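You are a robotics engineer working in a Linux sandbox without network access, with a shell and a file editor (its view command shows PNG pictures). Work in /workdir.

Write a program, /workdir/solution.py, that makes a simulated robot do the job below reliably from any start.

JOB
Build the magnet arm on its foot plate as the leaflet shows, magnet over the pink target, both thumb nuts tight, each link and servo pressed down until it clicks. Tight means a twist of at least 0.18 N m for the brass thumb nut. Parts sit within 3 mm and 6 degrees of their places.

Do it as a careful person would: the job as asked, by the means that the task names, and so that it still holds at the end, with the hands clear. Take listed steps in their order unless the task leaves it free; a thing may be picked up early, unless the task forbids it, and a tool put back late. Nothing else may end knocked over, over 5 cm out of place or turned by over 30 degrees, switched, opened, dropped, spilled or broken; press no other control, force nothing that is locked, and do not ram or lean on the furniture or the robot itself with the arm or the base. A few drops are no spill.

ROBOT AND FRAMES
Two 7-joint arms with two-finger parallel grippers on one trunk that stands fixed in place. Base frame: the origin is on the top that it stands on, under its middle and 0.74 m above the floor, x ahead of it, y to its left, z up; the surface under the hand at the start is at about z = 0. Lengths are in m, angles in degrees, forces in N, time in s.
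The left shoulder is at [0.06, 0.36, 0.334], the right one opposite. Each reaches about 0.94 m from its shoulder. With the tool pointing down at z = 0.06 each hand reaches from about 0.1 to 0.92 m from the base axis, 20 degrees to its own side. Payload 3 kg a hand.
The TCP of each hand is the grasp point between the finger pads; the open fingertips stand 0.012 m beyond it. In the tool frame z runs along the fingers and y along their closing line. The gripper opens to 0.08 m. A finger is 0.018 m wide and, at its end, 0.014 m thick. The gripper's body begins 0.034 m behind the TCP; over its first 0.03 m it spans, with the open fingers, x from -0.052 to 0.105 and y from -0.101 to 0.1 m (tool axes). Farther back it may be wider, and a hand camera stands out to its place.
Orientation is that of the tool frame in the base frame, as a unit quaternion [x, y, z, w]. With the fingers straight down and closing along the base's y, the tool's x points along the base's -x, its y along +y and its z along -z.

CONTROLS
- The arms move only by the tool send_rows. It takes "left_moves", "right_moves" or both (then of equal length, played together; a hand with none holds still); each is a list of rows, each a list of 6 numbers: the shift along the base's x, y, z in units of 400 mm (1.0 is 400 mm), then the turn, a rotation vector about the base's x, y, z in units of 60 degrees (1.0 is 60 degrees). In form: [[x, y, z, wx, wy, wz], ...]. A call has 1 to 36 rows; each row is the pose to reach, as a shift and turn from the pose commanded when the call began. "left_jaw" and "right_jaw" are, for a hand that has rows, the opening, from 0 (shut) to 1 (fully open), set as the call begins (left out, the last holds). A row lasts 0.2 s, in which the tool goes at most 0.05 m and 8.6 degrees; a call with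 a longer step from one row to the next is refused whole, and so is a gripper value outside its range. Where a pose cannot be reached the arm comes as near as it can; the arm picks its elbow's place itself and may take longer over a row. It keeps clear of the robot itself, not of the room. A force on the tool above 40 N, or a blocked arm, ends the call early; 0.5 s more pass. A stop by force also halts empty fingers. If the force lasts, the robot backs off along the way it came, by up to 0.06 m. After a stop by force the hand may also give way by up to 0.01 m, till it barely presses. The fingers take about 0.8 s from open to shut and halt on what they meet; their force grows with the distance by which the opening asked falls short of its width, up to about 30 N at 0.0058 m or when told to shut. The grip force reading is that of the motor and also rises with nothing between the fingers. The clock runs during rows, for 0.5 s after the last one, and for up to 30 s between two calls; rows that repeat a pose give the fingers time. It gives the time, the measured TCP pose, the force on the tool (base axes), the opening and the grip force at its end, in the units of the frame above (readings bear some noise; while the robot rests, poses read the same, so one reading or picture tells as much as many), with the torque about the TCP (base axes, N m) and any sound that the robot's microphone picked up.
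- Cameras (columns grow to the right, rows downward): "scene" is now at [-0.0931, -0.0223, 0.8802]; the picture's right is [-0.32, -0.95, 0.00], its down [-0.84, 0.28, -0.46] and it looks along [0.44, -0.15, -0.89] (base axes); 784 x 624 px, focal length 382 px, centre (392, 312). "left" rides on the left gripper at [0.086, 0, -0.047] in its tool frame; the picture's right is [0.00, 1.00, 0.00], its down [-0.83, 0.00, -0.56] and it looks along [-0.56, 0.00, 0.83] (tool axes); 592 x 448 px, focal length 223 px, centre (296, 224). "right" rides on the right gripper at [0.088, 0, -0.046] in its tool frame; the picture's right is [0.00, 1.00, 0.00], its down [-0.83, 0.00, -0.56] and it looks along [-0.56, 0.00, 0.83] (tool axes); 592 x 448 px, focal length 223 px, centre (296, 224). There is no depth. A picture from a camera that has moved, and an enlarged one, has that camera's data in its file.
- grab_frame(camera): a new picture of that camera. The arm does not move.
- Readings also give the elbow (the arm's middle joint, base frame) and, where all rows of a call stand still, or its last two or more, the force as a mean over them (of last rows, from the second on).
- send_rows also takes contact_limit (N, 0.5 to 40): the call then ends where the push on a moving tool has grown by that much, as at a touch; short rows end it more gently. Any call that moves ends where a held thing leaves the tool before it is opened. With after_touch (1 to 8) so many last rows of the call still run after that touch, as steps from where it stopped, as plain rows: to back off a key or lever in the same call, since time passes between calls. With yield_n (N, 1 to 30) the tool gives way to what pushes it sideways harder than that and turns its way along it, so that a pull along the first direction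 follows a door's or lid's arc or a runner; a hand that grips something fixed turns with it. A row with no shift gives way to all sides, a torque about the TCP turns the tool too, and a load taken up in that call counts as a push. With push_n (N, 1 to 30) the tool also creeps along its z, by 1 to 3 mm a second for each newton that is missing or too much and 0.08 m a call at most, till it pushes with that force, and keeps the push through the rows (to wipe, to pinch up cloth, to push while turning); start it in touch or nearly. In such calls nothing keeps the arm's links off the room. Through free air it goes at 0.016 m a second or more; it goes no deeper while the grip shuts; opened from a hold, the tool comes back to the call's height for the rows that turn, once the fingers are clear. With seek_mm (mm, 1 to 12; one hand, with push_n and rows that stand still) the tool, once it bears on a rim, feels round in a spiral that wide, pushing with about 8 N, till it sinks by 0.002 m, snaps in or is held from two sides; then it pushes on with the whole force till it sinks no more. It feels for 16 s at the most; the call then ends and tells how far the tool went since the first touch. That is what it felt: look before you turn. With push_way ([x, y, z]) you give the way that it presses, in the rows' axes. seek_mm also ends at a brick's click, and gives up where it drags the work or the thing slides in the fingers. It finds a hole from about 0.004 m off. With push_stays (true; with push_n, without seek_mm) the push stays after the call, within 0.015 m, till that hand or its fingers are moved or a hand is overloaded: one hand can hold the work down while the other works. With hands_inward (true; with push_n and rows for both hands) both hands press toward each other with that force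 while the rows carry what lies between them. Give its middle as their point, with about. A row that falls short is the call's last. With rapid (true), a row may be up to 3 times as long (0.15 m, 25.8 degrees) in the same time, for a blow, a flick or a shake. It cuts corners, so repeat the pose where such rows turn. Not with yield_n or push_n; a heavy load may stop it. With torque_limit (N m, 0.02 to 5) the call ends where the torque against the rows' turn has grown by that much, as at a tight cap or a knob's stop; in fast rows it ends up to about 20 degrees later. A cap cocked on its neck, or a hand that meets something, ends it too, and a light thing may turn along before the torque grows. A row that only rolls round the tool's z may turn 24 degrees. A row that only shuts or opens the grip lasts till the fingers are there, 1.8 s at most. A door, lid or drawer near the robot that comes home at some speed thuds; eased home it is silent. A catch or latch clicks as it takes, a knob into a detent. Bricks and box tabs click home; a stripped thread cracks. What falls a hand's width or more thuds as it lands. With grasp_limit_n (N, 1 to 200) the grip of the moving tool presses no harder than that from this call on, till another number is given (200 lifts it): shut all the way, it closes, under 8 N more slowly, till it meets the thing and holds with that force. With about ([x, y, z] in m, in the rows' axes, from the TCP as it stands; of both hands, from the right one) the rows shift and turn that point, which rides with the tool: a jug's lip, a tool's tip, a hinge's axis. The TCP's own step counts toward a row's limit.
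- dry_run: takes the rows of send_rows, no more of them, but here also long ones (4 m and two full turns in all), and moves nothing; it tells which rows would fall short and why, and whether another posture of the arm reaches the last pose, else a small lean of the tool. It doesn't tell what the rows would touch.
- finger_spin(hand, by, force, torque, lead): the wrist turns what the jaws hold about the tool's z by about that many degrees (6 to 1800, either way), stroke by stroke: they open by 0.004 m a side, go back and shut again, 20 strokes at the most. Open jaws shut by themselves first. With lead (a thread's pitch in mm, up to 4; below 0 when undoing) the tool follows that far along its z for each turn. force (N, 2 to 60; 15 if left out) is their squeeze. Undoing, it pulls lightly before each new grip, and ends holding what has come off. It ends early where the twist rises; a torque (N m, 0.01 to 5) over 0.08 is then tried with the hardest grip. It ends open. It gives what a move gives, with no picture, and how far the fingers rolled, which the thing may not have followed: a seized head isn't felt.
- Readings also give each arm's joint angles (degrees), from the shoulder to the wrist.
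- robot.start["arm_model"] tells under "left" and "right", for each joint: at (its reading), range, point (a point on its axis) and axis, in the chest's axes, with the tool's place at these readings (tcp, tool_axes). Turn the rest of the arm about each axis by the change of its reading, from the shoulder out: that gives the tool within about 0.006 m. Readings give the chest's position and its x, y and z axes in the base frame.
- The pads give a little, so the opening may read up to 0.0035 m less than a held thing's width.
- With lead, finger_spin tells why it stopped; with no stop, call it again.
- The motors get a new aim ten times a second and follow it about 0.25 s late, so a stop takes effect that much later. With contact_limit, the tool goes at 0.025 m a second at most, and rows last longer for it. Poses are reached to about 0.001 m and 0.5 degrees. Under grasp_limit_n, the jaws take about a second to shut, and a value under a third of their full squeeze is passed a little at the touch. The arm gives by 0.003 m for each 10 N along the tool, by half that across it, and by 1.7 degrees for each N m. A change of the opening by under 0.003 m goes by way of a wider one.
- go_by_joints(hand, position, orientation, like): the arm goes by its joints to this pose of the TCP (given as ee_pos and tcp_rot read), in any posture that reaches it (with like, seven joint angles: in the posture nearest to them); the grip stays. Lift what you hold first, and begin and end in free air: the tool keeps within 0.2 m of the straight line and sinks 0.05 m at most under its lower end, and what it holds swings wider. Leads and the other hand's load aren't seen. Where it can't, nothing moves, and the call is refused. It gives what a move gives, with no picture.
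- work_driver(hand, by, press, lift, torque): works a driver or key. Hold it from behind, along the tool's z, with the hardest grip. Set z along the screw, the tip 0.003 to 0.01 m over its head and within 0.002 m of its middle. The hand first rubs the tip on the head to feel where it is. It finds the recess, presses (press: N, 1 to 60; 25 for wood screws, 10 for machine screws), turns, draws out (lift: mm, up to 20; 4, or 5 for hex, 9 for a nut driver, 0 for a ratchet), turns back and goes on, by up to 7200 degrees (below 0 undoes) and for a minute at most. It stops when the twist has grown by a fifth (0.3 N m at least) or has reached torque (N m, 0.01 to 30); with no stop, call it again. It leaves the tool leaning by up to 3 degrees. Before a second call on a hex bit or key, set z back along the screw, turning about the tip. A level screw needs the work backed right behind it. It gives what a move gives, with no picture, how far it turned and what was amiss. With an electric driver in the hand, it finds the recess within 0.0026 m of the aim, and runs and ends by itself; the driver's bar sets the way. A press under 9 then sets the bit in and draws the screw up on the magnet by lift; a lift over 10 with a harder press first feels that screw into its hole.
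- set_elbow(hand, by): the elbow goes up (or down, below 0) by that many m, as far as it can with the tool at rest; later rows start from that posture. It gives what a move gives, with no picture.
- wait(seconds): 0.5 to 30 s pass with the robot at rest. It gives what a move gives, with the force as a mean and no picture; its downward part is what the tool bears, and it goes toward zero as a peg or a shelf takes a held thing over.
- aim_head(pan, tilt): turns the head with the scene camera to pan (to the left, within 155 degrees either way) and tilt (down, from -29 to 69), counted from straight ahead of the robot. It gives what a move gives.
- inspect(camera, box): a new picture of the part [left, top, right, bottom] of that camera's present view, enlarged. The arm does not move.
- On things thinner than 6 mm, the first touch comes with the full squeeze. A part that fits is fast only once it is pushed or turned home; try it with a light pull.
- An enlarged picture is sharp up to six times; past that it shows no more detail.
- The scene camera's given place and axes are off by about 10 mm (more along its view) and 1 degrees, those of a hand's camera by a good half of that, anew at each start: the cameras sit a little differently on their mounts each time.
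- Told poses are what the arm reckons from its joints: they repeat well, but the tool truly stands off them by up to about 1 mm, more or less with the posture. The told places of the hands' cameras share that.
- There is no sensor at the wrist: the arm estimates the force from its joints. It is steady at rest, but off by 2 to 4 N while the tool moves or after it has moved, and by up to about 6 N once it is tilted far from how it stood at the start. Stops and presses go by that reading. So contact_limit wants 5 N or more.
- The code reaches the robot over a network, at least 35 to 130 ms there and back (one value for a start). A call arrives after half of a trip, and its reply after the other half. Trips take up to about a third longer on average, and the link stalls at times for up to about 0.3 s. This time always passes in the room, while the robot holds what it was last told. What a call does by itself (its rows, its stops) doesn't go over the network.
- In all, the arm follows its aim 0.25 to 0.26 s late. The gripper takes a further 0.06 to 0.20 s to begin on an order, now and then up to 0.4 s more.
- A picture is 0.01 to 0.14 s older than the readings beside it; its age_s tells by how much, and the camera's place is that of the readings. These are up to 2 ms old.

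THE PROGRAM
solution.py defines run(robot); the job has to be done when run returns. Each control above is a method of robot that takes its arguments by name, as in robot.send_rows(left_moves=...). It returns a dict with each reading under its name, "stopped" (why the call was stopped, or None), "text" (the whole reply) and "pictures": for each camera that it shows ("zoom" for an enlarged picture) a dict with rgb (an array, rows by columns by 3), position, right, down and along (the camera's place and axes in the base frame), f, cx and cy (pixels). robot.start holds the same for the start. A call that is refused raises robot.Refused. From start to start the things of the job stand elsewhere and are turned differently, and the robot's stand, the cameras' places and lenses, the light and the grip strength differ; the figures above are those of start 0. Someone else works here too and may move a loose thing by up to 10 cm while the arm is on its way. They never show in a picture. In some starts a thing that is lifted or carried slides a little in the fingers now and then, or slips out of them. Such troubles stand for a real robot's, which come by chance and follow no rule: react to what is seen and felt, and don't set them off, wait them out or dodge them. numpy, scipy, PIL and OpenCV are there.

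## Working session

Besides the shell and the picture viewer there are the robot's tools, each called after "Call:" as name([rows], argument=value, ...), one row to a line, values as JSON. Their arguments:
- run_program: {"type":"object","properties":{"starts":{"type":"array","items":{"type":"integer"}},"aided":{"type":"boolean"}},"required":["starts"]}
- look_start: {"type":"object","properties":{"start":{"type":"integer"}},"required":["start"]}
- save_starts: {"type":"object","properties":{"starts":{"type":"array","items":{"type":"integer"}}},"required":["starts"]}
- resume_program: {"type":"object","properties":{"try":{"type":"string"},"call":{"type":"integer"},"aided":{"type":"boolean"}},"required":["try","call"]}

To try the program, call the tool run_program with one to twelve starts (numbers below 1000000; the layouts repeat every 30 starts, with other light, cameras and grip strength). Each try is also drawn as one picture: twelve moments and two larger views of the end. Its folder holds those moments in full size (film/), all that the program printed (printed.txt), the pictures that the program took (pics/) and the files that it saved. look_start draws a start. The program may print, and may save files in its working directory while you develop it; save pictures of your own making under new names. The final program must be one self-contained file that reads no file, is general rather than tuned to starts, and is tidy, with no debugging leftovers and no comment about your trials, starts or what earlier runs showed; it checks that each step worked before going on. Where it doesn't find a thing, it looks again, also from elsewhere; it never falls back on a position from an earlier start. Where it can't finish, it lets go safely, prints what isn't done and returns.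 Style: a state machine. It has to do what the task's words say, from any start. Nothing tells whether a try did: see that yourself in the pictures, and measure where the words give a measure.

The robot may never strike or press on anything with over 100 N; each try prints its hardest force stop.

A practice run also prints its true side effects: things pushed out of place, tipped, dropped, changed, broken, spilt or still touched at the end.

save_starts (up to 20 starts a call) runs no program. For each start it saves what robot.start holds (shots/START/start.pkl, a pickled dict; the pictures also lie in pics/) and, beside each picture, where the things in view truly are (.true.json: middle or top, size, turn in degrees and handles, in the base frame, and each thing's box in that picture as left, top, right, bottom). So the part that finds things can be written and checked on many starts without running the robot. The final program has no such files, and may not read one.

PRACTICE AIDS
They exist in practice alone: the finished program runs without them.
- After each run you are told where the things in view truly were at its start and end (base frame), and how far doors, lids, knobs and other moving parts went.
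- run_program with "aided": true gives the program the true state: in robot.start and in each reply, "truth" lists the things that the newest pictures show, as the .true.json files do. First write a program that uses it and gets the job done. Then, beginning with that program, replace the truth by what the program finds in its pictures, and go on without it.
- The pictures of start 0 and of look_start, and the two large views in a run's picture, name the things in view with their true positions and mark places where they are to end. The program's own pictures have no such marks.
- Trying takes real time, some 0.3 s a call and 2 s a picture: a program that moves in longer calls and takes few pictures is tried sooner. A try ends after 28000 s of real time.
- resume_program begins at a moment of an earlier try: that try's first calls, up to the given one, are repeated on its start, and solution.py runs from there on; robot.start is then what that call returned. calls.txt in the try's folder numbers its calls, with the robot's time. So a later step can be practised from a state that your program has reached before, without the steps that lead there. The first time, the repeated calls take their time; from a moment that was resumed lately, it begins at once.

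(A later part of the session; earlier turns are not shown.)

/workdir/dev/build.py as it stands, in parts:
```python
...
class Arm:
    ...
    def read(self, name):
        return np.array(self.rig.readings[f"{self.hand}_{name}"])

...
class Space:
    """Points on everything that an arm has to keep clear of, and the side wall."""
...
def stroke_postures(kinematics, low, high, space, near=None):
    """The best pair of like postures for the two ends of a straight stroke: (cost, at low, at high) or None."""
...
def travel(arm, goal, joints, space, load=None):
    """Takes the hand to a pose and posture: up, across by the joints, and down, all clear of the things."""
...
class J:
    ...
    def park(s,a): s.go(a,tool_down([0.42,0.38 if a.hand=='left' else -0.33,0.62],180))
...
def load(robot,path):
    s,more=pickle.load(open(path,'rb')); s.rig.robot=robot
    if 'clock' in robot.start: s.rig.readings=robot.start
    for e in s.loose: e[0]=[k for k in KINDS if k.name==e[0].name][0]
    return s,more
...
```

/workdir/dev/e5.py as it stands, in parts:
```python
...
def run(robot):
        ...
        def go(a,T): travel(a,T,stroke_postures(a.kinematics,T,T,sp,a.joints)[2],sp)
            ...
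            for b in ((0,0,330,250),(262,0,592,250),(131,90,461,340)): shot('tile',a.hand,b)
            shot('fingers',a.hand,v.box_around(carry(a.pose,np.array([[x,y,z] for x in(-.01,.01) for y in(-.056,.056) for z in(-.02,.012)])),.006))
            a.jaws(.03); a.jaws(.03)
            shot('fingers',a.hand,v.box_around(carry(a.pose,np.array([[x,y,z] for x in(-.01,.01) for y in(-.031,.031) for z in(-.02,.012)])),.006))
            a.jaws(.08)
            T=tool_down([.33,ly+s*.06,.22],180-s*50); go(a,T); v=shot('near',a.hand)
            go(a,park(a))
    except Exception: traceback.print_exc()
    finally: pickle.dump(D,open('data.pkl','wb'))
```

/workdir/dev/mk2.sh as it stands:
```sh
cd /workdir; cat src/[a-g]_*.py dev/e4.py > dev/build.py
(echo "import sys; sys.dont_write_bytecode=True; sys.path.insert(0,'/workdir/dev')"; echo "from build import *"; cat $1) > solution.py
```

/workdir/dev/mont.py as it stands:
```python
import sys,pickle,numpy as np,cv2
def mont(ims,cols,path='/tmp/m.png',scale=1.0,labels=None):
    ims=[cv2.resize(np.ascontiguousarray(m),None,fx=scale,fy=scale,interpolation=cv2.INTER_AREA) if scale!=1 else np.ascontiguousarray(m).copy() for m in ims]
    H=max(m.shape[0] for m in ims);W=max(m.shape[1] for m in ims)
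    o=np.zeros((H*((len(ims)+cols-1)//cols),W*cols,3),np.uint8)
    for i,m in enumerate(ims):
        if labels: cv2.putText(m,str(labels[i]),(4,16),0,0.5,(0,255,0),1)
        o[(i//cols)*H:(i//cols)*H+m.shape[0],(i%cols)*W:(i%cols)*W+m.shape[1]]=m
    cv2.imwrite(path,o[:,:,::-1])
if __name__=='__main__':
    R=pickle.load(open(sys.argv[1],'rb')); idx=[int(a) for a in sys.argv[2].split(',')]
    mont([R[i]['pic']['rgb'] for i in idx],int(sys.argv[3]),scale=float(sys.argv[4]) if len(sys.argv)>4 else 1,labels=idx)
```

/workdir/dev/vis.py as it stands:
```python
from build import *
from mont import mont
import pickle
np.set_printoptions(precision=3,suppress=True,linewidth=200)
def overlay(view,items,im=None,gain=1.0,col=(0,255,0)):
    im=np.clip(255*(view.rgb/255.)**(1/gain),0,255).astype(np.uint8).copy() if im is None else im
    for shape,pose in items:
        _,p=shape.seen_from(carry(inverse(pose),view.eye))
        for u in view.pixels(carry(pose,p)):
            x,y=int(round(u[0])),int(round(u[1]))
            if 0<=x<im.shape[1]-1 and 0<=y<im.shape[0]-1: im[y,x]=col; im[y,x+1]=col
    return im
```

Call:
run_program(starts=[0,3,5,6,9,11,13,18,44,76], aided=true)

```text
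start 0: the program ran to its end; ended at 5 s after 3 calls; force stops 0; side effects: none; picture: runs/014_start0/film.png
truly, at the start (base frame, m): base servo middle [0.303, -0.005, 0.024], turned -155.0 degrees; red magnet coil middle [0.402, 0.169, 0.027], turned -78.0 degrees; steel magnet core middle [0.319, -0.598, 0.047], turned 117.0 degrees; brass thumb nut middle [0.458, -0.259, 0.008], turned -107.0 degrees; brass thumb nut middle [0.2, 0.061, 0.008], turned -145.0 degrees; grey turntable middle [0.439, -0.006, 0.011], turned -75.0 degrees; shoulder servo middle [0.2, -0.079, 0.026], turned 124.0 degrees; red link middle [0.429, -0.339, 0.055], turned -128.0 degrees; yellow link middle [0.238, -0.32, 0.018], turned -70.0 degrees; blue magnet bracket middle [0.355, -0.458, 0.006], turned -76.0 degrees; drilled wood block middle [0.319, -0.598, 0.025], turned -63.0 degrees; magnet arm leaflet middle [0.596, -0.276, 0.133], turned -89.0 degrees; gear drive leaflet middle [0.593, 0.25, 0.133], turned -90.0 degrees
truly, at the end (base frame, m): base servo middle [0.303, -0.005, 0.024], turned -155.0 degrees; red magnet coil middle [0.402, 0.169, 0.027], turned -78.0 degrees; steel magnet core middle [0.319, -0.598, 0.047], turned 117.0 degrees; brass thumb nut middle [0.458, -0.259, 0.008], turned -107.0 degrees; brass thumb nut middle [0.2, 0.061, 0.008], turned -145.0 degrees; grey turntable middle [0.439, -0.006, 0.011], turned -75.0 degrees; shoulder servo middle [0.2, -0.079, 0.026], turned 124.0 degrees; red link middle [0.429, -0.339, 0.055], turned -128.0 degrees; yellow link middle [0.238, -0.32, 0.018], turned -70.0 degrees; blue magnet bracket middle [0.355, -0.458, 0.006], turned -76.0 degrees; drilled wood block middle [0.319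, -0.598, 0.025], turned -63.0 degrees
Traceback (most recent call last):
  File "solution.py", line 17, in run
    for a in (L,R): go(a,park(a))
                    ~~^^^^^^^^^^^
  File "solution.py", line 14, in go
    def go(a,T): travel(a,T,stroke_postures(a.kinematics,T,T,sp,a.joints)[2],sp)
                 ~~~~~~^^^^^^^^^^^^^^^^^^^^^^^^^^^^^^^^^^^^^^^^^^^^^^^^^^^^^^^^^
  File "/workdir/dev/build.py", line 867, in travel
    raise Trouble(f"no clear way for the {arm.hand} arm")
build.Trouble: no clear way for the right arm

start 3: the program ran to its end; ended at 9 s after 11 calls; force stops 0; side effects: none; picture: runs/014_start3/film.png
truly, at the start (base frame, m): base servo middle [0.433, 0.021, 0.024], turned -102.0 degrees; red magnet coil middle [0.355, 0.286, 0.027], turned -167.0 degrees; steel magnet core middle [0.181, -0.16, 0.047], turned 102.0 degrees; brass thumb nut middle [0.245, 0.124, 0.008], turned -5.0 degrees; brass thumb nut middle [0.272, -0.016, 0.008], turned 23.0 degrees; grey turntable middle [0.265, -0.156, 0.011], turned -70.0 degrees; shoulder servo middle [0.178, 0.069, 0.026], turned 122.0 degrees; red link middle [0.29, -0.311, 0.055], turned -151.0 degrees; elbow servo middle [0.347, -0.196, 0.021], turned -21.0 degrees; yellow link middle [0.123, 0.174, 0.018], turned 11.0 degrees; blue magnet bracket middle [0.438, -0.288, 0.006], turned -177.0 degrees; magnet arm leaflet middle [0.587, -0.008, 0.133], turned -86.0 degrees
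truly, at the end (base frame, m): base servo middle [0.433, 0.021, 0.024], turned -102.0 degrees; red magnet coil middle [0.355, 0.286, 0.027], turned -167.0 degrees; steel magnet core middle [0.181, -0.16, 0.047], turned 102.0 degrees; brass thumb nut middle [0.245, 0.124, 0.008], turned -5.0 degrees; brass thumb nut middle [0.272, -0.016, 0.008], turned 23.0 degrees; grey turntable middle [0.265, -0.156, 0.011], turned -70.0 degrees; shoulder servo middle [0.178, 0.069, 0.026], turned 122.0 degrees; red link middle [0.29, -0.311, 0.055], turned -151.0 degrees; elbow servo middle [0.347, -0.196, 0.021], turned -21.0 degrees; yellow link middle [0.123, 0.174, 0.018], turned 11.0 degrees; blue magnet bracket middle [0.438, -0.288, 0.006], turned -177.0 degrees
Traceback (most recent call last):
  File "solution.py", line 22, in run
    ly=[t['centre'][1] for t in D[0]['truth'] if t['name']=='magnet arm leaflet'][0]
       ~~~~~~~~~~~~~~~~~~~~~~~~~~~~~~~~~~~~~~~~~~~~~~~~~~~~~~~~~~~~~~~~~~~~~~~~~~^^^
IndexError: list index out of range

start 5: the program ran to its end; ended at 4 s after 3 calls; force stops 0; side effects: none; picture: runs/014_start5/film.png
truly, at the start (base frame, m): base servo middle [0.25, 0.196, 0.024], turned 179.0 degrees; red magnet coil middle [0.071, 0.207, 0.027], turned 175.0 degrees; steel magnet core middle [0.338, -0.409, 0.047], turned 96.0 degrees; brass thumb nut middle [0.393, 0.115, 0.008], turned -30.0 degrees; brass thumb nut middle [0.155, 0.052, 0.008], turned -72.0 degrees; grey turntable middle [0.359, 0.032, 0.011], turned 141.0 degrees; shoulder servo middle [0.274, 0.056, 0.026], turned 138.0 degrees; red link middle [0.399, -0.302, 0.055], turned 129.0 degrees; elbow servo middle [0.471, -0.078, 0.021], turned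 90.0 degrees; yellow link middle [0.155, -0.183, 0.018], turned -29.0 degrees; blue magnet bracket middle [0.468, -0.507, 0.006], turned -122.0 degrees; magnet arm leaflet middle [0.609, -0.092, 0.133], turned -89.0 degrees; gear drive leaflet middle [0.593, 0.35, 0.133], turned -90.0 degrees; drilled wood block middle [0.338, -0.409, 0.025], turned -84.0 degrees
truly, at the end (base frame, m): base servo middle [0.25, 0.196, 0.024], turned 179.0 degrees; red magnet coil middle [0.071, 0.207, 0.027], turned 175.0 degrees; steel magnet core middle [0.338, -0.409, 0.047], turned 96.0 degrees; brass thumb nut middle [0.393, 0.115, 0.008], turned -30.0 degrees; brass thumb nut middle [0.155, 0.052, 0.008], turned -72.0 degrees; grey turntable middle [0.359, 0.032, 0.011], turned 141.0 degrees; shoulder servo middle [0.274, 0.056, 0.026], turned 138.0 degrees; red link middle [0.399, -0.302, 0.055], turned 129.0 degrees; elbow servo middle [0.471, -0.078, 0.021], turned 90.0 degrees; yellow link middle [0.155, -0.183, 0.018], turned -29.0 degrees; blue magnet bracket middle [0.468, -0.507, 0.006], turned -122.0 degrees
Traceback (most recent call last):
  File "solution.py", line 17, in run
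    for a in (L,R): go(a,park(a))
                    ~~^^^^^^^^^^^
  File "solution.py", line 14, in go
    def go(a,T): travel(a,T,stroke_postures(a.kinematics,T,T,sp,a.joints)[2],sp)
                 ~~~~~~^^^^^^^^^^^^^^^^^^^^^^^^^^^^^^^^^^^^^^^^^^^^^^^^^^^^^^^^^
  File "/workdir/dev/build.py", line 867, in travel
    raise Trouble(f"no clear way for the {arm.hand} arm")
build.Trouble: no clear way for the right arm

start 6: the program ran to its end; ended at 4 s after 3 calls; force stops 0; side effects: none; picture: runs/014_start6/film.png
truly, at the start (base frame, m): base servo middle [0.234, -0.031, 0.024], turned 173.0 degrees; red magnet coil middle [0.2, 0.212, 0.027], turned 178.0 degrees; steel magnet core middle [0.352, -0.286, 0.047], turned 89.0 degrees; brass thumb nut middle [0.454, 0.079, 0.008], turned -87.0 degrees; brass thumb nut middle [0.259, -0.19, 0.008], turned -113.0 degrees; grey turntable middle [0.354, 0.164, 0.011], turned 27.0 degrees; shoulder servo middle [0.404, 0.269, 0.026], turned -132.0 degrees; elbow servo middle [0.279, -0.299, 0.021], turned -135.0 degrees; yellow link middle [0.452, -0.075, 0.018], turned 101.0 degrees; blue magnet bracket middle [0.082, -0.201, 0.006], turned -49.0 degrees; magnet arm leaflet middle [0.605, -0.004, 0.133], turned -88.0 degrees; drilled wood block middle [0.352, -0.286, 0.025], turned -91.0 degrees
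truly, at the end (base frame, m): base servo middle [0.234, -0.031, 0.024], turned 173.0 degrees; red magnet coil middle [0.2, 0.212, 0.027], turned 178.0 degrees; steel magnet core middle [0.352, -0.286, 0.047], turned 89.0 degrees; brass thumb nut middle [0.454, 0.079, 0.008], turned -87.0 degrees; brass thumb nut middle [0.259, -0.19, 0.008], turned -113.0 degrees; grey turntable middle [0.354, 0.164, 0.011], turned 27.0 degrees; shoulder servo middle [0.404, 0.269, 0.026], turned -132.0 degrees; elbow servo middle [0.279, -0.299, 0.021], turned -135.0 degrees; yellow link middle [0.452, -0.075, 0.018], turned 101.0 degrees; blue magnet bracket middle [0.082, -0.201, 0.006], turned -49.0 degrees
Traceback (most recent call last):
  File "solution.py", line 17, in run
    for a in (L,R): go(a,park(a))
                    ~~^^^^^^^^^^^
  File "solution.py", line 14, in go
    def go(a,T): travel(a,T,stroke_postures(a.kinematics,T,T,sp,a.joints)[2],sp)
                 ~~~~~~^^^^^^^^^^^^^^^^^^^^^^^^^^^^^^^^^^^^^^^^^^^^^^^^^^^^^^^^^
  File "/workdir/dev/build.py", line 867, in travel
    raise Trouble(f"no clear way for the {arm.hand} arm")
build.Trouble: no clear way for the right arm

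start 9: the program ran to its end; ended at 4 s after 3 calls; force stops 0; side effects: none; picture: runs/014_start9/film.png
truly, at the start (base frame, m): base servo middle [0.089, -0.142, 0.024], turned -56.0 degrees; red magnet coil middle [0.223, 0.038, 0.027], turned -1.0 degrees; steel magnet core middle [0.254, -0.483, 0.047], turned 84.0 degrees; brass thumb nut middle [0.129, 0.029, 0.008], turned 32.0 degrees; brass thumb nut middle [0.22, -0.29, 0.008], turned -145.0 degrees; grey turntable middle [0.446, -0.129, 0.011], turned 79.0 degrees; shoulder servo middle [0.244, -0.022, 0.026], turned -9.0 degrees; red link middle [0.517, -0.517, 0.055], turned 132.0 degrees; elbow servo middle [0.294, -0.399, 0.021], turned -24.0 degrees; yellow link middle [0.216, -0.203, 0.018], turned 149.0 degrees; blue magnet bracket middle [0.359, -0.68, 0.006], turned -75.0 degrees; drilled wood block middle [0.254, -0.483, 0.025], turned -96.0 degrees; magnet arm leaflet middle [0.608, -0.195, 0.133], turned -92.0 degrees; gear drive leaflet middle [0.593, 0.25, 0.133], turned -90.0 degrees; red thumb nut middle [0.224, 0.241, 0.081], turned -90.0 degrees
truly, at the end (base frame, m): base servo middle [0.089, -0.142, 0.024], turned -56.0 degrees; red magnet coil middle [0.223, 0.038, 0.027], turned -1.0 degrees; steel magnet core middle [0.254, -0.483, 0.047], turned 84.0 degrees; brass thumb nut middle [0.129, 0.029, 0.008], turned 32.0 degrees; brass thumb nut middle [0.22, -0.29, 0.008], turned -145.0 degrees; grey turntable middle [0.446, -0.129, 0.011], turned 79.0 degrees; shoulder servo middle [0.244, -0.022, 0.026], turned -9.0 degrees; red link middle [0.517, -0.517, 0.055], turned 132.0 degrees; elbow servo middle [0.294, -0.399, 0.021], turned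 -24.0 degrees; yellow link middle [0.216, -0.203, 0.018], turned 149.0 degrees; blue magnet bracket middle [0.359, -0.68, 0.006], turned -75.0 degrees; drilled wood block middle [0.254, -0.483, 0.025], turned -96.0 degrees
Traceback (most recent call last):
  File "solution.py", line 17, in run
    for a in (L,R): go(a,park(a))
                    ~~^^^^^^^^^^^
  File "solution.py", line 14, in go
    def go(a,T): travel(a,T,stroke_postures(a.kinematics,T,T,sp,a.joints)[2],sp)
                 ~~~~~~^^^^^^^^^^^^^^^^^^^^^^^^^^^^^^^^^^^^^^^^^^^^^^^^^^^^^^^^^
  File "/workdir/dev/build.py", line 867, in travel
    raise Trouble(f"no clear way for the {arm.hand} arm")
build.Trouble: no clear way for the right arm

start 11: the program ran to its end; ended at 6 s after 4 calls; force stops 0; side effects: none; picture: runs/014_start11/film.png
truly, at the start (base frame, m): base servo middle [0.152, 0.03, 0.024], turned 3.0 degrees; red magnet coil middle [0.31, 0.026, 0.027], turned 52.0 degrees; steel magnet core middle [0.328, -0.52, 0.047], turned 74.0 degrees; brass thumb nut middle [0.309, -0.039, 0.008], turned -55.0 degrees; brass thumb nut middle [0.26, -0.217, 0.008], turned 119.0 degrees; grey turntable middle [0.186, -0.142, 0.011], turned -17.0 degrees; shoulder servo middle [0.08, 0.124, 0.026], turned -121.0 degrees; red link middle [0.465, -0.59, 0.055], turned -76.0 degrees; elbow servo middle [0.432, -0.295, 0.021], turned -146.0 degrees; yellow link middle [0.254, -0.423, 0.018], turned 20.0 degrees; blue magnet bracket middle [0.395, -0.424, 0.006], turned -103.0 degrees; magnet arm leaflet middle [0.595, -0.221, 0.133], turned -97.0 degrees; drilled wood block middle [0.328, -0.52, 0.025], turned -106.0 degrees; gear drive leaflet middle [0.593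, 0.25, 0.133], turned -90.0 degrees
truly, at the end (base frame, m): base servo middle [0.152, 0.03, 0.024], turned 3.0 degrees; red magnet coil middle [0.31, 0.026, 0.027], turned 52.0 degrees; steel magnet core middle [0.328, -0.52, 0.047], turned 74.0 degrees; brass thumb nut middle [0.309, -0.039, 0.008], turned -55.0 degrees; brass thumb nut middle [0.26, -0.217, 0.008], turned 119.0 degrees; grey turntable middle [0.186, -0.142, 0.011], turned -17.0 degrees; shoulder servo middle [0.08, 0.124, 0.026], turned -121.0 degrees; red link middle [0.465, -0.59, 0.055], turned -76.0 degrees; elbow servo middle [0.432, -0.295, 0.021], turned -146.0 degrees; yellow link middle [0.254, -0.423, 0.018], turned 20.0 degrees; blue magnet bracket middle [0.395, -0.424, 0.006], turned -103.0 degrees; drilled wood block middle [0.328, -0.52, 0.025], turned -106.0 degrees
Traceback (most recent call last):
  File "solution.py", line 17, in run
    for a in (L,R): go(a,park(a))
                    ~~^^^^^^^^^^^
  File "solution.py", line 14, in go
    def go(a,T): travel(a,T,stroke_postures(a.kinematics,T,T,sp,a.joints)[2],sp)
                 ~~~~~~^^^^^^^^^^^^^^^^^^^^^^^^^^^^^^^^^^^^^^^^^^^^^^^^^^^^^^^^^
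  File "/workdir/dev/build.py", line 867, in travel
    raise Trouble(f"no clear way for the {arm.hand} arm")
build.Trouble: no clear way for the right arm

start 13: the program ran to its end; ended at 9 s after 10 calls; force stops 0; side effects: none; picture: runs/014_start13/film.png
truly, at the start (base frame, m): base servo middle [0.367, 0.337, 0.024], turned -178.0 degrees; red magnet coil middle [0.31, 0.228, 0.027], turned 172.0 degrees; steel magnet core middle [0.308, -0.335, 0.047], turned 93.0 degrees; brass thumb nut middle [0.383, 0.27, 0.008], turned 84.0 degrees; brass thumb nut middle [0.259, 0.186, 0.008], turned -49.0 degrees; grey turntable middle [0.342, 0.477, 0.011], turned -118.0 degrees; shoulder servo middle [0.263, 0.306, 0.026], turned -12.0 degrees; red link middle [0.331, -0.268, 0.055], turned -71.0 degrees; elbow servo middle [0.226, -0.043, 0.021], turned 85.0 degrees; yellow link middle [0.032, 0.187, 0.018], turned 17.0 degrees; blue magnet bracket middle [0.418, -0.166, 0.006], turned -174.0 degrees; magnet arm leaflet middle [0.588, -0.059, 0.133], turned -86.0 degrees; gear drive leaflet middle [0.593, 0.5, 0.133], turned -90.0 degrees
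truly, at the end (base frame, m): base servo middle [0.367, 0.337, 0.024], turned -178.0 degrees; red magnet coil middle [0.31, 0.228, 0.027], turned 172.0 degrees; steel magnet core middle [0.308, -0.335, 0.047], turned 93.0 degrees; brass thumb nut middle [0.383, 0.27, 0.008], turned 84.0 degrees; brass thumb nut middle [0.259, 0.186, 0.008], turned -49.0 degrees; grey turntable middle [0.342, 0.477, 0.011], turned -118.0 degrees; shoulder servo middle [0.263, 0.306, 0.026], turned -12.0 degrees; red link middle [0.331, -0.268, 0.055], turned -71.0 degrees; elbow servo middle [0.226, -0.043, 0.021], turned 85.0 degrees; yellow link middle [0.032, 0.187, 0.018], turned 17.0 degrees; blue magnet bracket middle [0.418, -0.166, 0.006], turned -174.0 degrees
Traceback (most recent call last):
  File "solution.py", line 22, in run
    ly=[t['centre'][1] for t in D[0]['truth'] if t['name']=='magnet arm leaflet'][0]
       ~~~~~~~~~~~~~~~~~~~~~~~~~~~~~~~~~~~~~~~~~~~~~~~~~~~~~~~~~~~~~~~~~~~~~~~~~~^^^
IndexError: list index out of range

start 18: the program ran to its end; ended at 8 s after 10 calls; force stops 0; side effects: none; picture: runs/014_start18/film.png
truly, at the start (base frame, m): base servo middle [0.094, -0.026, 0.024], turned -103.0 degrees; red magnet coil middle [0.27, 0.13, 0.027], turned 45.0 degrees; steel magnet core middle [0.273, -0.28, 0.047], turned 86.0 degrees; brass thumb nut middle [0.44, -0.117, 0.008], turned -121.0 degrees; brass thumb nut middle [0.446, -0.032, 0.008], turned -78.0 degrees; grey turntable middle [0.418, 0.24, 0.011], turned 139.0 degrees; shoulder servo middle [0.181, 0.272, 0.026], turned 156.0 degrees; red link middle [0.127, -0.198, 0.055], turned 169.0 degrees; elbow servo middle [0.368, -0.241, 0.021], turned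 -56.0 degrees; yellow link middle [0.248, -0.179, 0.018], turned 174.0 degrees; blue magnet bracket middle [0.197, -0.031, 0.006], turned -80.0 degrees; magnet arm leaflet middle [0.602, -0.001, 0.133], turned -89.0 degrees; gear drive leaflet middle [0.593, 0.45, 0.133], turned -90.0 degrees; drilled wood block middle [0.273, -0.28, 0.025], turned -94.0 degrees
truly, at the end (base frame, m): base servo middle [0.094, -0.026, 0.024], turned -103.0 degrees; red magnet coil middle [0.27, 0.13, 0.027], turned 45.0 degrees; steel magnet core middle [0.273, -0.28, 0.047], turned 86.0 degrees; brass thumb nut middle [0.44, -0.117, 0.008], turned -121.0 degrees; brass thumb nut middle [0.446, -0.032, 0.008], turned -78.0 degrees; grey turntable middle [0.418, 0.24, 0.011], turned 139.0 degrees; shoulder servo middle [0.181, 0.272, 0.026], turned 156.0 degrees; red link middle [0.127, -0.198, 0.055], turned 169.0 degrees; elbow servo middle [0.368, -0.241, 0.021], turned -56.0 degrees; yellow link middle [0.248, -0.179, 0.018], turned 174.0 degrees; blue magnet bracket middle [0.197, -0.031, 0.006], turned -80.0 degrees
Traceback (most recent call last):
  File "solution.py", line 22, in run
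    ly=[t['centre'][1] for t in D[0]['truth'] if t['name']=='magnet arm leaflet'][0]
       ~~~~~~~~~~~~~~~~~~~~~~~~~~~~~~~~~~~~~~~~~~~~~~~~~~~~~~~~~~~~~~~~~~~~~~~~~~^^^
IndexError: list index out of range

start 44: the program ran to its end; ended at 4 s after 3 calls; force stops 0; side effects: none; picture: runs/014_start44/film.png
truly, at the start (base frame, m): base servo middle [0.205, 0.076, 0.024], turned -14.0 degrees; red magnet coil middle [0.444, 0.127, 0.027], turned 116.0 degrees; steel magnet core middle [0.406, -0.333, 0.047], turned 84.0 degrees; brass thumb nut middle [0.464, -0.155, 0.008], turned -171.0 degrees; brass thumb nut middle [0.408, -0.265, 0.008], turned 57.0 degrees; grey turntable middle [0.224, 0.244, 0.011], turned 149.0 degrees; shoulder servo middle [0.328, 0.183, 0.026], turned -168.0 degrees; red link middle [0.341, -0.417, 0.055], turned -82.0 degrees; elbow servo middle [0.233, -0.149, 0.021], turned 162.0 degrees; yellow link middle [0.142, -0.14, 0.018], turned -51.0 degrees; blue magnet bracket middle [0.28, -0.287, 0.006], turned -39.0 degrees; magnet arm leaflet middle [0.603, -0.088, 0.133], turned -90.0 degrees; drilled wood block middle [0.406, -0.333, 0.025], turned -96.0 degrees; gear drive leaflet middle [0.593, 0.4, 0.133], turned -90.0 degrees
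truly, at the end (base frame, m): base servo middle [0.205, 0.076, 0.024], turned -14.0 degrees; red magnet coil middle [0.444, 0.127, 0.027], turned 116.0 degrees; steel magnet core middle [0.406, -0.333, 0.047], turned 84.0 degrees; brass thumb nut middle [0.464, -0.155, 0.008], turned -171.0 degrees; brass thumb nut middle [0.408, -0.265, 0.008], turned 57.0 degrees; grey turntable middle [0.224, 0.244, 0.011], turned 149.0 degrees; shoulder servo middle [0.328, 0.183, 0.026], turned -168.0 degrees; red link middle [0.341, -0.417, 0.055], turned -82.0 degrees; elbow servo middle [0.233, -0.149, 0.021], turned 162.0 degrees; yellow link middle [0.142, -0.14, 0.018], turned -51.0 degrees; blue magnet bracket middle [0.28, -0.287, 0.006], turned -39.0 degrees; drilled wood block middle [0.406, -0.333, 0.025], turned -96.0 degrees
Traceback (most recent call last):
  File "solution.py", line 17, in run
    for a in (L,R): go(a,park(a))
                    ~~^^^^^^^^^^^
  File "solution.py", line 14, in go
    def go(a,T): travel(a,T,stroke_postures(a.kinematics,T,T,sp,a.joints)[2],sp)
                 ~~~~~~^^^^^^^^^^^^^^^^^^^^^^^^^^^^^^^^^^^^^^^^^^^^^^^^^^^^^^^^^
  File "/workdir/dev/build.py", line 867, in travel
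    raise Trouble(f"no clear way for the {arm.hand} arm")
build.Trouble: no clear way for the right arm

start 76: the program ran to its end; ended at 7 s after 10 calls; force stops 0; side effects: none; picture: runs/014_start76/film.png
truly, at the start (base frame, m): base servo middle [0.382, 0.33, 0.024], turned 157.0 degrees; red magnet coil middle [0.226, 0.32, 0.027], turned 174.0 degrees; steel magnet core middle [0.156, -0.238, 0.047], turned 116.0 degrees; brass thumb nut middle [0.33, 0.256, 0.008], turned -102.0 degrees; brass thumb nut middle [0.456, 0.054, 0.008], turned 165.0 degrees; grey turntable middle [0.242, -0.006, 0.011], turned 112.0 degrees; shoulder servo middle [0.386, 0.17, 0.026], turned -3.0 degrees; red link middle [0.425, -0.248, 0.055], turned -52.0 degrees; elbow servo middle [0.417, -0.153, 0.021], turned -154.0 degrees; yellow link middle [0.226, 0.192, 0.018], turned 10.0 degrees; blue magnet bracket middle [0.269, -0.205, 0.006], turned -17.0 degrees; magnet arm leaflet middle [0.599, -0.012, 0.133], turned -93.0 degrees; gear drive leaflet middle [0.593, 0.45, 0.133], turned -90.0 degrees
truly, at the end (base frame, m): base servo middle [0.382, 0.33, 0.024], turned 157.0 degrees; red magnet coil middle [0.226, 0.32, 0.027], turned 174.0 degrees; steel magnet core middle [0.156, -0.238, 0.047], turned 116.0 degrees; brass thumb nut middle [0.33, 0.256, 0.008], turned -102.0 degrees; brass thumb nut middle [0.456, 0.054, 0.008], turned 165.0 degrees; grey turntable middle [0.242, -0.006, 0.011], turned 112.0 degrees; shoulder servo middle [0.386, 0.17, 0.026], turned -3.0 degrees; red link middle [0.425, -0.248, 0.055], turned -52.0 degrees; elbow servo middle [0.417, -0.153, 0.021], turned -154.0 degrees; yellow link middle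 [0.226, 0.192, 0.018], turned 10.0 degrees; blue magnet bracket middle [0.269, -0.205, 0.006], turned -17.0 degrees
Traceback (most recent call last):
  File "solution.py", line 22, in run
    ly=[t['centre'][1] for t in D[0]['truth'] if t['name']=='magnet arm leaflet'][0]
       ~~~~~~~~~~~~~~~~~~~~~~~~~~~~~~~~~~~~~~~~~~~~~~~~~~~~~~~~~~~~~~~~~~~~~~~~~~^^^
IndexError: list index out of range
```

```bash
cd /workdir; ls runs; tail -n 3 runs/0{14,15,16,17,18,19,20,21,22,23}*/printed.txt | cut -c1-200
```

```text
002_start3
003_start3
004_start3
005_start3
006_start3
007_start3
008_start3
009_start3
010_start3
011_start3
012_start3
013_start3
014_start0
014_start11
014_start13
014_start18
014_start3
014_start44
014_start5
014_start6
014_start76
014_start9
==> runs/014_start0/printed.txt <==
  File "/workdir/dev/build.py", line 867, in travel
    raise Trouble(f"no clear way for the {arm.hand} arm")
build.Trouble: no clear way for the right arm

==> runs/014_start11/printed.txt <==
  File "/workdir/dev/build.py", line 867, in travel
    raise Trouble(f"no clear way for the {arm.hand} arm")
build.Trouble: no clear way for the right arm

==> runs/014_start13/printed.txt <==
    ly=[t['centre'][1] for t in D[0]['truth'] if t['name']=='magnet arm leaflet'][0]
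       ~~~~~~~~~~~~~~~~~~~~~~~~~~~~~~~~~~~~~~~~~~~~~~~~~~~~~~~~~~~~~~~~~~~~~~~~~~^^^
IndexError: list index out of range

==> runs/014_start18/printed.txt <==
    ly=[t['centre'][1] for t in D[0]['truth'] if t['name']=='magnet arm leaflet'][0]
       ~~~~~~~~~~~~~~~~~~~~~~~~~~~~~~~~~~~~~~~~~~~~~~~~~~~~~~~~~~~~~~~~~~~~~~~~~~^^^
IndexError: list index out of range

==> runs/014_start3/printed.txt <==
    ly=[t['centre'][1] for t in D[0]['truth'] if t['name']=='magnet arm leaflet'][0]
       ~~~~~~~~~~~~~~~~~~~~~~~~~~~~~~~~~~~~~~~~~~~~~~~~~~~~~~~~~~~~~~~~~~~~~~~~~~^^^
IndexError: list index out of range

==> runs/014_start44/printed.txt <==
  File "/workdir/dev/build.py", line 867, in travel
    raise Trouble(f"no clear way for the {arm.hand} arm")
build.Trouble: no clear way for the right arm

==> runs/014_start5/printed.txt <==
  File "/workdir/dev/build.py", line 867, in travel
    raise Trouble(f"no clear way for the {arm.hand} arm")
build.Trouble: no clear way for the right arm

==> runs/014_start6/printed.txt <==
  File "/workdir/dev/build.py", line 867, in travel
    raise Trouble(f"no clear way for the {arm.hand} arm")
build.Trouble: no clear way for the right arm

==> runs/014_start76/printed.txt <==
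    ly=[t['centre'][1] for t in D[0]['truth'] if t['name']=='magnet arm leaflet'][0]
       ~~~~~~~~~~~~~~~~~~~~~~~~~~~~~~~~~~~~~~~~~~~~~~~~~~~~~~~~~~~~~~~~~~~~~~~~~~^^^
IndexError: list index out of range

==> runs/014_start9/printed.txt <==
  File "/workdir/dev/build.py", line 867, in travel
    raise Trouble(f"no clear way for the {arm.hand} arm")
build.Trouble: no clear way for the right armtail: cannot open 'runs/015*/printed.txt' for reading: No such file or directory
tail: cannot open 'runs/016*/printed.txt' for reading: No such file or directory
tail: cannot open 'runs/017*/printed.txt' for reading: No such file or directory
tail: cannot open 'runs/018*/printed.txt' for reading: No such file or directory
tail: cannot open 'runs/019*/printed.txt' for reading: No such file or directory
tail: cannot open 'runs/020*/printed.txt' for reading: No such file or directory
tail: cannot open 'runs/021*/printed.txt' for reading: No such file or directory
tail: cannot open 'runs/022*/printed.txt' for reading: No such file or directory
tail: cannot open 'runs/023*/printed.txt' for reading: No such file or directory
```

```bash
cd /workdir; python3 - <<'E'
s=open('dev/e5.py').read()
s=s.replace("        for a in (L,R): go(a,park(a))\n","        for a in (L,R): travel(a,park(a),stroke_postures(a.kinematics,park(a),park(a),sp,a.joints)[2],Space(sp.points,-2))\n")
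s=s.replace("ly=[t['centre'][1] for t in D[0]['truth'] if t['name']=='magnet arm leaflet'][0]","ly=max(-.17,min(0,[t['centre'][1] for t in robot.start['truth'] if t['name']=='magnet arm leaflet'][0]))")
s=s.replace("    D=[]\n","    import time; D=[]; print(time.time())\n").replace("finally: pickle","finally: print(time.time()); pickle")
open('dev/e5.py','w').write(s)
E
sh dev/mk2.sh dev/e5.py && python3 -c "import solution"; rm -rf runs/014*
```

```text
(no output)
```

Call:
run_program(starts=[0,5,6,9,11,13,18,44], aided=true)

```text
start 0: the program ran to its end; ended at 40 s after 39 calls; force stops 0; side effects: none; picture: runs/015_start0/film.png
truly, at the start (base frame, m): base servo middle [0.303, -0.005, 0.024], turned -155.0 degrees; red magnet coil middle [0.402, 0.169, 0.027], turned -78.0 degrees; steel magnet core middle [0.319, -0.598, 0.047], turned 117.0 degrees; brass thumb nut middle [0.458, -0.259, 0.008], turned -107.0 degrees; brass thumb nut middle [0.2, 0.061, 0.008], turned -145.0 degrees; grey turntable middle [0.439, -0.006, 0.011], turned -75.0 degrees; shoulder servo middle [0.2, -0.079, 0.026], turned 124.0 degrees; red link middle [0.429, -0.339, 0.055], turned -128.0 degrees; yellow link middle [0.238, -0.32, 0.018], turned -70.0 degrees; blue magnet bracket middle [0.355, -0.458, 0.006], turned -76.0 degrees; drilled wood block middle [0.319, -0.598, 0.025], turned -63.0 degrees; magnet arm leaflet middle [0.596, -0.276, 0.133], turned -89.0 degrees; gear drive leaflet middle [0.593, 0.25, 0.133], turned -90.0 degrees
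truly, at the end (base frame, m): base servo middle [0.303, -0.005, 0.024], turned -155.0 degrees; red magnet coil middle [0.402, 0.169, 0.027], turned -78.0 degrees; steel magnet core middle [0.319, -0.598, 0.047], turned 117.0 degrees; brass thumb nut middle [0.458, -0.259, 0.008], turned -107.0 degrees; brass thumb nut middle [0.2, 0.061, 0.008], turned -145.0 degrees; grey turntable middle [0.439, -0.006, 0.011], turned -75.0 degrees; shoulder servo middle [0.2, -0.079, 0.026], turned 124.0 degrees; red link middle [0.429, -0.339, 0.055], turned -128.0 degrees; elbow servo middle [0.203, -0.52, 0.021], turned 157.0 degrees; yellow link middle [0.238, -0.32, 0.018], turned -70.0 degrees; blue magnet bracket middle [0.355, -0.458, 0.006], turned -76.0 degrees
1798022096.2305374
1798022169.7833753

start 5: the program ran to its end; ended at 41 s after 38 calls; force stops 0; side effects: none; picture: runs/015_start5/film.png
truly, at the start (base frame, m): base servo middle [0.25, 0.196, 0.024], turned 179.0 degrees; red magnet coil middle [0.071, 0.207, 0.027], turned 175.0 degrees; steel magnet core middle [0.338, -0.409, 0.047], turned 96.0 degrees; brass thumb nut middle [0.393, 0.115, 0.008], turned -30.0 degrees; brass thumb nut middle [0.155, 0.052, 0.008], turned -72.0 degrees; grey turntable middle [0.359, 0.032, 0.011], turned 141.0 degrees; shoulder servo middle [0.274, 0.056, 0.026], turned 138.0 degrees; red link middle [0.399, -0.302, 0.055], turned 129.0 degrees; elbow servo middle [0.471, -0.078, 0.021], turned 90.0 degrees; yellow link middle [0.155, -0.183, 0.018], turned -29.0 degrees; blue magnet bracket middle [0.468, -0.507, 0.006], turned -122.0 degrees; magnet arm leaflet middle [0.609, -0.092, 0.133], turned -89.0 degrees; gear drive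 leaflet middle [0.593, 0.35, 0.133], turned -90.0 degrees; drilled wood block middle [0.338, -0.409, 0.025], turned -84.0 degrees
truly, at the end (base frame, m): base servo middle [0.25, 0.196, 0.024], turned 179.0 degrees; red magnet coil middle [0.071, 0.207, 0.027], turned 175.0 degrees; steel magnet core middle [0.338, -0.409, 0.047], turned 96.0 degrees; brass thumb nut middle [0.393, 0.115, 0.008], turned -30.0 degrees; brass thumb nut middle [0.155, 0.052, 0.008], turned -72.0 degrees; grey turntable middle [0.359, 0.032, 0.011], turned 141.0 degrees; shoulder servo middle [0.274, 0.056, 0.026], turned 138.0 degrees; red link middle [0.399, -0.302, 0.055], turned 129.0 degrees; elbow servo middle [0.471, -0.078, 0.021], turned 90.0 degrees; yellow link middle [0.155, -0.183, 0.018], turned -29.0 degrees; blue magnet bracket middle [0.468, -0.507, 0.006], turned -122.0 degrees
1798022094.6969953
1798022165.7831736

start 6: the program ran to its end; ended at 39 s after 38 calls; force stops 0; side effects: none; picture: runs/015_start6/film.png
truly, at the start (base frame, m): base servo middle [0.234, -0.031, 0.024], turned 173.0 degrees; red magnet coil middle [0.2, 0.212, 0.027], turned 178.0 degrees; steel magnet core middle [0.352, -0.286, 0.047], turned 89.0 degrees; brass thumb nut middle [0.454, 0.079, 0.008], turned -87.0 degrees; brass thumb nut middle [0.259, -0.19, 0.008], turned -113.0 degrees; grey turntable middle [0.354, 0.164, 0.011], turned 27.0 degrees; shoulder servo middle [0.404, 0.269, 0.026], turned -132.0 degrees; elbow servo middle [0.279, -0.299, 0.021], turned -135.0 degrees; yellow link middle [0.452, -0.075, 0.018], turned 101.0 degrees; blue magnet bracket middle [0.082, -0.201, 0.006], turned -49.0 degrees; magnet arm leaflet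 middle [0.605, -0.004, 0.133], turned -88.0 degrees; drilled wood block middle [0.352, -0.286, 0.025], turned -91.0 degrees
truly, at the end (base frame, m): base servo middle [0.234, -0.031, 0.024], turned 173.0 degrees; red magnet coil middle [0.2, 0.212, 0.027], turned 178.0 degrees; steel magnet core middle [0.352, -0.286, 0.047], turned 89.0 degrees; brass thumb nut middle [0.454, 0.079, 0.008], turned -87.0 degrees; brass thumb nut middle [0.259, -0.19, 0.008], turned -113.0 degrees; grey turntable middle [0.354, 0.164, 0.011], turned 27.0 degrees; shoulder servo middle [0.404, 0.269, 0.026], turned -132.0 degrees; red link middle [0.201, -0.43, 0.055], turned 77.0 degrees; elbow servo middle [0.279, -0.299, 0.021], turned -135.0 degrees; yellow link middle [0.452, -0.075, 0.018], turned 101.0 degrees; blue magnet bracket middle [0.082, -0.201, 0.006], turned -49.0 degrees
1798022068.8443043
1798022141.335887

start 9: the program ran to its end; ended at 39 s after 39 calls; force stops 0; side effects: none; picture: runs/015_start9/film.png
truly, at the start (base frame, m): base servo middle [0.089, -0.142, 0.024], turned -56.0 degrees; red magnet coil middle [0.223, 0.038, 0.027], turned -1.0 degrees; steel magnet core middle [0.254, -0.483, 0.047], turned 84.0 degrees; brass thumb nut middle [0.129, 0.029, 0.008], turned 32.0 degrees; brass thumb nut middle [0.22, -0.29, 0.008], turned -145.0 degrees; grey turntable middle [0.446, -0.129, 0.011], turned 79.0 degrees; shoulder servo middle [0.244, -0.022, 0.026], turned -9.0 degrees; red link middle [0.517, -0.517, 0.055], turned 132.0 degrees; elbow servo middle [0.294, -0.399, 0.021], turned -24.0 degrees; yellow link middle [0.216, -0.203, 0.018], turned 149.0 degrees; blue magnet bracket middle [0.359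, -0.68, 0.006], turned -75.0 degrees; drilled wood block middle [0.254, -0.483, 0.025], turned -96.0 degrees; magnet arm leaflet middle [0.608, -0.195, 0.133], turned -92.0 degrees; gear drive leaflet middle [0.593, 0.25, 0.133], turned -90.0 degrees; red thumb nut middle [0.224, 0.241, 0.081], turned -90.0 degrees
truly, at the end (base frame, m): base servo middle [0.089, -0.142, 0.024], turned -56.0 degrees; red magnet coil middle [0.223, 0.038, 0.027], turned -1.0 degrees; steel magnet core middle [0.254, -0.483, 0.047], turned 84.0 degrees; brass thumb nut middle [0.129, 0.029, 0.008], turned 32.0 degrees; brass thumb nut middle [0.22, -0.29, 0.008], turned -145.0 degrees; grey turntable middle [0.446, -0.129, 0.011], turned 79.0 degrees; shoulder servo middle [0.244, -0.022, 0.026], turned -9.0 degrees; red link middle [0.517, -0.517, 0.055], turned 132.0 degrees; elbow servo middle [0.294, -0.399, 0.021], turned -24.0 degrees; yellow link middle [0.216, -0.203, 0.018], turned 149.0 degrees; blue magnet bracket middle [0.359, -0.68, 0.006], turned -75.0 degrees
1798022096.5041974
1798022168.9806921

start 11: the program ran to its end; ended at 42 s after 41 calls; force stops 0; side effects: none; picture: runs/015_start11/film.png
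truly, at the start (base frame, m): base servo middle [0.152, 0.03, 0.024], turned 3.0 degrees; red magnet coil middle [0.31, 0.026, 0.027], turned 52.0 degrees; steel magnet core middle [0.328, -0.52, 0.047], turned 74.0 degrees; brass thumb nut middle [0.309, -0.039, 0.008], turned -55.0 degrees; brass thumb nut middle [0.26, -0.217, 0.008], turned 119.0 degrees; grey turntable middle [0.186, -0.142, 0.011], turned -17.0 degrees; shoulder servo middle [0.08, 0.124, 0.026], turned -121.0 degrees; red link middle [0.465, -0.59, 0.055], turned -76.0 degrees; elbow servo middle [0.432, -0.295, 0.021], turned -146.0 degrees; yellow link middle [0.254, -0.423, 0.018], turned 20.0 degrees; blue magnet bracket middle [0.395, -0.424, 0.006], turned -103.0 degrees; magnet arm leaflet middle [0.595, -0.221, 0.133], turned -97.0 degrees; drilled wood block middle [0.328, -0.52, 0.025], turned -106.0 degrees; gear drive leaflet middle [0.593, 0.25, 0.133], turned -90.0 degrees
truly, at the end (base frame, m): base servo middle [0.152, 0.03, 0.024], turned 3.0 degrees; red magnet coil middle [0.31, 0.026, 0.027], turned 52.0 degrees; steel magnet core middle [0.328, -0.52, 0.047], turned 74.0 degrees; brass thumb nut middle [0.309, -0.039, 0.008], turned -55.0 degrees; brass thumb nut middle [0.26, -0.217, 0.008], turned 119.0 degrees; grey turntable middle [0.186, -0.142, 0.011], turned -17.0 degrees; shoulder servo middle [0.08, 0.124, 0.026], turned -121.0 degrees; red link middle [0.465, -0.59, 0.055], turned -76.0 degrees; elbow servo middle [0.432, -0.295, 0.021], turned -146.0 degrees; yellow link middle [0.254, -0.423, 0.018], turned 20.0 degrees; blue magnet bracket middle [0.395, -0.424, 0.006], turned -103.0 degrees
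1798022067.8338494
1798022141.4051347

start 13: the program ran to its end; ended at 38 s after 38 calls; force stops 0; side effects: none; picture: runs/015_start13/film.png
truly, at the start (base frame, m): base servo middle [0.367, 0.337, 0.024], turned -178.0 degrees; red magnet coil middle [0.31, 0.228, 0.027], turned 172.0 degrees; steel magnet core middle [0.308, -0.335, 0.047], turned 93.0 degrees; brass thumb nut middle [0.383, 0.27, 0.008], turned 84.0 degrees; brass thumb nut middle [0.259, 0.186, 0.008], turned -49.0 degrees; grey turntable middle [0.342, 0.477, 0.011], turned -118.0 degrees; shoulder servo middle [0.263, 0.306, 0.026], turned -12.0 degrees; red link middle [0.331, -0.268, 0.055], turned -71.0 degrees; elbow servo middle [0.226, -0.043, 0.021], turned 85.0 degrees; yellow link middle [0.032, 0.187, 0.018], turned 17.0 degrees; blue magnet bracket middle [0.418, -0.166, 0.006], turned -174.0 degrees; magnet arm leaflet middle [0.588, -0.059, 0.133], turned -86.0 degrees; gear drive leaflet middle [0.593, 0.5, 0.133], turned -90.0 degrees
truly, at the end (base frame, m): base servo middle [0.367, 0.337, 0.024], turned -178.0 degrees; red magnet coil middle [0.31, 0.228, 0.027], turned 172.0 degrees; steel magnet core middle [0.308, -0.335, 0.047], turned 93.0 degrees; brass thumb nut middle [0.383, 0.27, 0.008], turned 84.0 degrees; brass thumb nut middle [0.259, 0.186, 0.008], turned -49.0 degrees; grey turntable middle [0.342, 0.477, 0.011], turned -118.0 degrees; shoulder servo middle [0.263, 0.306, 0.026], turned -12.0 degrees; red link middle [0.331, -0.268, 0.055], turned -71.0 degrees; elbow servo middle [0.226, -0.043, 0.021], turned 85.0 degrees; yellow link middle [0.032, 0.187, 0.018], turned 17.0 degrees; blue magnet bracket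 middle [0.418, -0.166, 0.006], turned -174.0 degrees
1798022094.3999925
1798022165.4658332

start 18: the program ran to its end; ended at 40 s after 38 calls; force stops 0; side effects: none; picture: runs/015_start18/film.png
truly, at the start (base frame, m): base servo middle [0.094, -0.026, 0.024], turned -103.0 degrees; red magnet coil middle [0.27, 0.13, 0.027], turned 45.0 degrees; steel magnet core middle [0.273, -0.28, 0.047], turned 86.0 degrees; brass thumb nut middle [0.44, -0.117, 0.008], turned -121.0 degrees; brass thumb nut middle [0.446, -0.032, 0.008], turned -78.0 degrees; grey turntable middle [0.418, 0.24, 0.011], turned 139.0 degrees; shoulder servo middle [0.181, 0.272, 0.026], turned 156.0 degrees; red link middle [0.127, -0.198, 0.055], turned 169.0 degrees; elbow servo middle [0.368, -0.241, 0.021], turned -56.0 degrees; yellow link middle [0.248, -0.179, 0.018], turned 174.0 degrees; blue magnet bracket middle [0.197, -0.031, 0.006], turned -80.0 degrees; magnet arm leaflet middle [0.602, -0.001, 0.133], turned -89.0 degrees; gear drive leaflet middle [0.593, 0.45, 0.133], turned -90.0 degrees; drilled wood block middle [0.273, -0.28, 0.025], turned -94.0 degrees
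truly, at the end (base frame, m): base servo middle [0.094, -0.026, 0.024], turned -103.0 degrees; red magnet coil middle [0.27, 0.13, 0.027], turned 45.0 degrees; steel magnet core middle [0.273, -0.28, 0.047], turned 86.0 degrees; brass thumb nut middle [0.44, -0.117, 0.008], turned -121.0 degrees; brass thumb nut middle [0.446, -0.032, 0.008], turned -78.0 degrees; grey turntable middle [0.418, 0.24, 0.011], turned 139.0 degrees; shoulder servo middle [0.181, 0.272, 0.026], turned 156.0 degrees; red link middle [0.127, -0.198, 0.055], turned 169.0 degrees; elbow servo middle [0.368, -0.241, 0.021], turned -56.0 degrees; yellow link middle [0.248, -0.179, 0.018], turned 174.0 degrees; blue magnet bracket middle [0.197, -0.031, 0.006], turned -80.0 degrees
1798022067.0144284
1798022137.8615322

start 44: the program ran to its end; ended at 36 s after 38 calls; force stops 0; side effects: none; picture: runs/015_start44/film.png
truly, at the start (base frame, m): base servo middle [0.205, 0.076, 0.024], turned -14.0 degrees; red magnet coil middle [0.444, 0.127, 0.027], turned 116.0 degrees; steel magnet core middle [0.406, -0.333, 0.047], turned 84.0 degrees; brass thumb nut middle [0.464, -0.155, 0.008], turned -171.0 degrees; brass thumb nut middle [0.408, -0.265, 0.008], turned 57.0 degrees; grey turntable middle [0.224, 0.244, 0.011], turned 149.0 degrees; shoulder servo middle [0.328, 0.183, 0.026], turned -168.0 degrees; red link middle [0.341, -0.417, 0.055], turned -82.0 degrees; elbow servo middle [0.233, -0.149, 0.021], turned 162.0 degrees; yellow link middle [0.142, -0.14, 0.018], turned -51.0 degrees; blue magnet bracket middle [0.28, -0.287, 0.006], turned -39.0 degrees; magnet arm leaflet middle [0.603, -0.088, 0.133], turned -90.0 degrees; drilled wood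 block middle [0.406, -0.333, 0.025], turned -96.0 degrees; gear drive leaflet middle [0.593, 0.4, 0.133], turned -90.0 degrees
truly, at the end (base frame, m): base servo middle [0.205, 0.076, 0.024], turned -14.0 degrees; red magnet coil middle [0.444, 0.127, 0.027], turned 116.0 degrees; steel magnet core middle [0.406, -0.333, 0.047], turned 84.0 degrees; brass thumb nut middle [0.464, -0.155, 0.008], turned -171.0 degrees; brass thumb nut middle [0.408, -0.265, 0.008], turned 57.0 degrees; grey turntable middle [0.224, 0.244, 0.011], turned 149.0 degrees; shoulder servo middle [0.328, 0.183, 0.026], turned -168.0 degrees; red link middle [0.341, -0.417, 0.055], turned -82.0 degrees; elbow servo middle [0.233, -0.149, 0.021], turned 162.0 degrees; yellow link middle [0.142, -0.14, 0.018], turned -51.0 degrees; blue magnet bracket middle [0.28, -0.287, 0.006], turned -39.0 degrees
1798022069.4143236
1798022138.710205
```

```bash
cd /workdir; for d in $(ls -d runs/* | tail -8); do echo $d $(cat $d/printed.txt | tail -n 3 | cut -c1-150); done
```

```text
runs/015_start0 1798022096.2305374 1798022169.7833753
runs/015_start11 1798022067.8338494 1798022141.4051347
runs/015_start13 1798022094.3999925 1798022165.4658332
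runs/015_start18 1798022067.0144284 1798022137.8615322
runs/015_start44 1798022069.4143236 1798022138.710205
runs/015_start5 1798022094.6969953 1798022165.7831736
runs/015_start6 1798022068.8443043 1798022141.335887
runs/015_start9 1798022096.5041974 1798022168.9806921
```

```bash
cd /workdir/dev; cat > data.py <<'E'
from vis import *
STARTS=[0,5,6,9,11,13,18,44]
def data(s):
    D=pickle.load(open(f'/workdir/runs/015_start{s}/data.pkl','rb'))
    for e in D:
        p=dict(e['pic']); p['rgb']=cv2.imdecode(p['rgb'],1); e['picture']=p
    return D
E
python3 - <<'E'
from data import *
DD={s:data(s) for s in STARTS}
print([(i,e['tag'],e['cam']) for i,e in enumerate(DD[0])])
mont([DD[s][0]['picture']['rgb'][60:480] for s in STARTS[:6]],2,labels=STARTS,scale=.85)
E
```

```text
[(0, 'head', 'scene'), (1, 'headtile', 'scene'), (2, 'headtile', 'scene'), (3, 'headtile', 'scene'), (4, 'headtile', 'scene'), (5, 'wide', 'left'), (6, 'tile', 'left'), (7, 'tile', 'left'), (8, 'tile', 'left'), (9, 'fingers', 'left'), (10, 'fingers', 'left'), (11, 'near', 'left'), (12, 'wide', 'right'), (13, 'tile', 'right'), (14, 'tile', 'right'), (15, 'tile', 'right'), (16, 'fingers', 'right'), (17, 'fingers', 'right'), (18, 'near', 'right')]
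```

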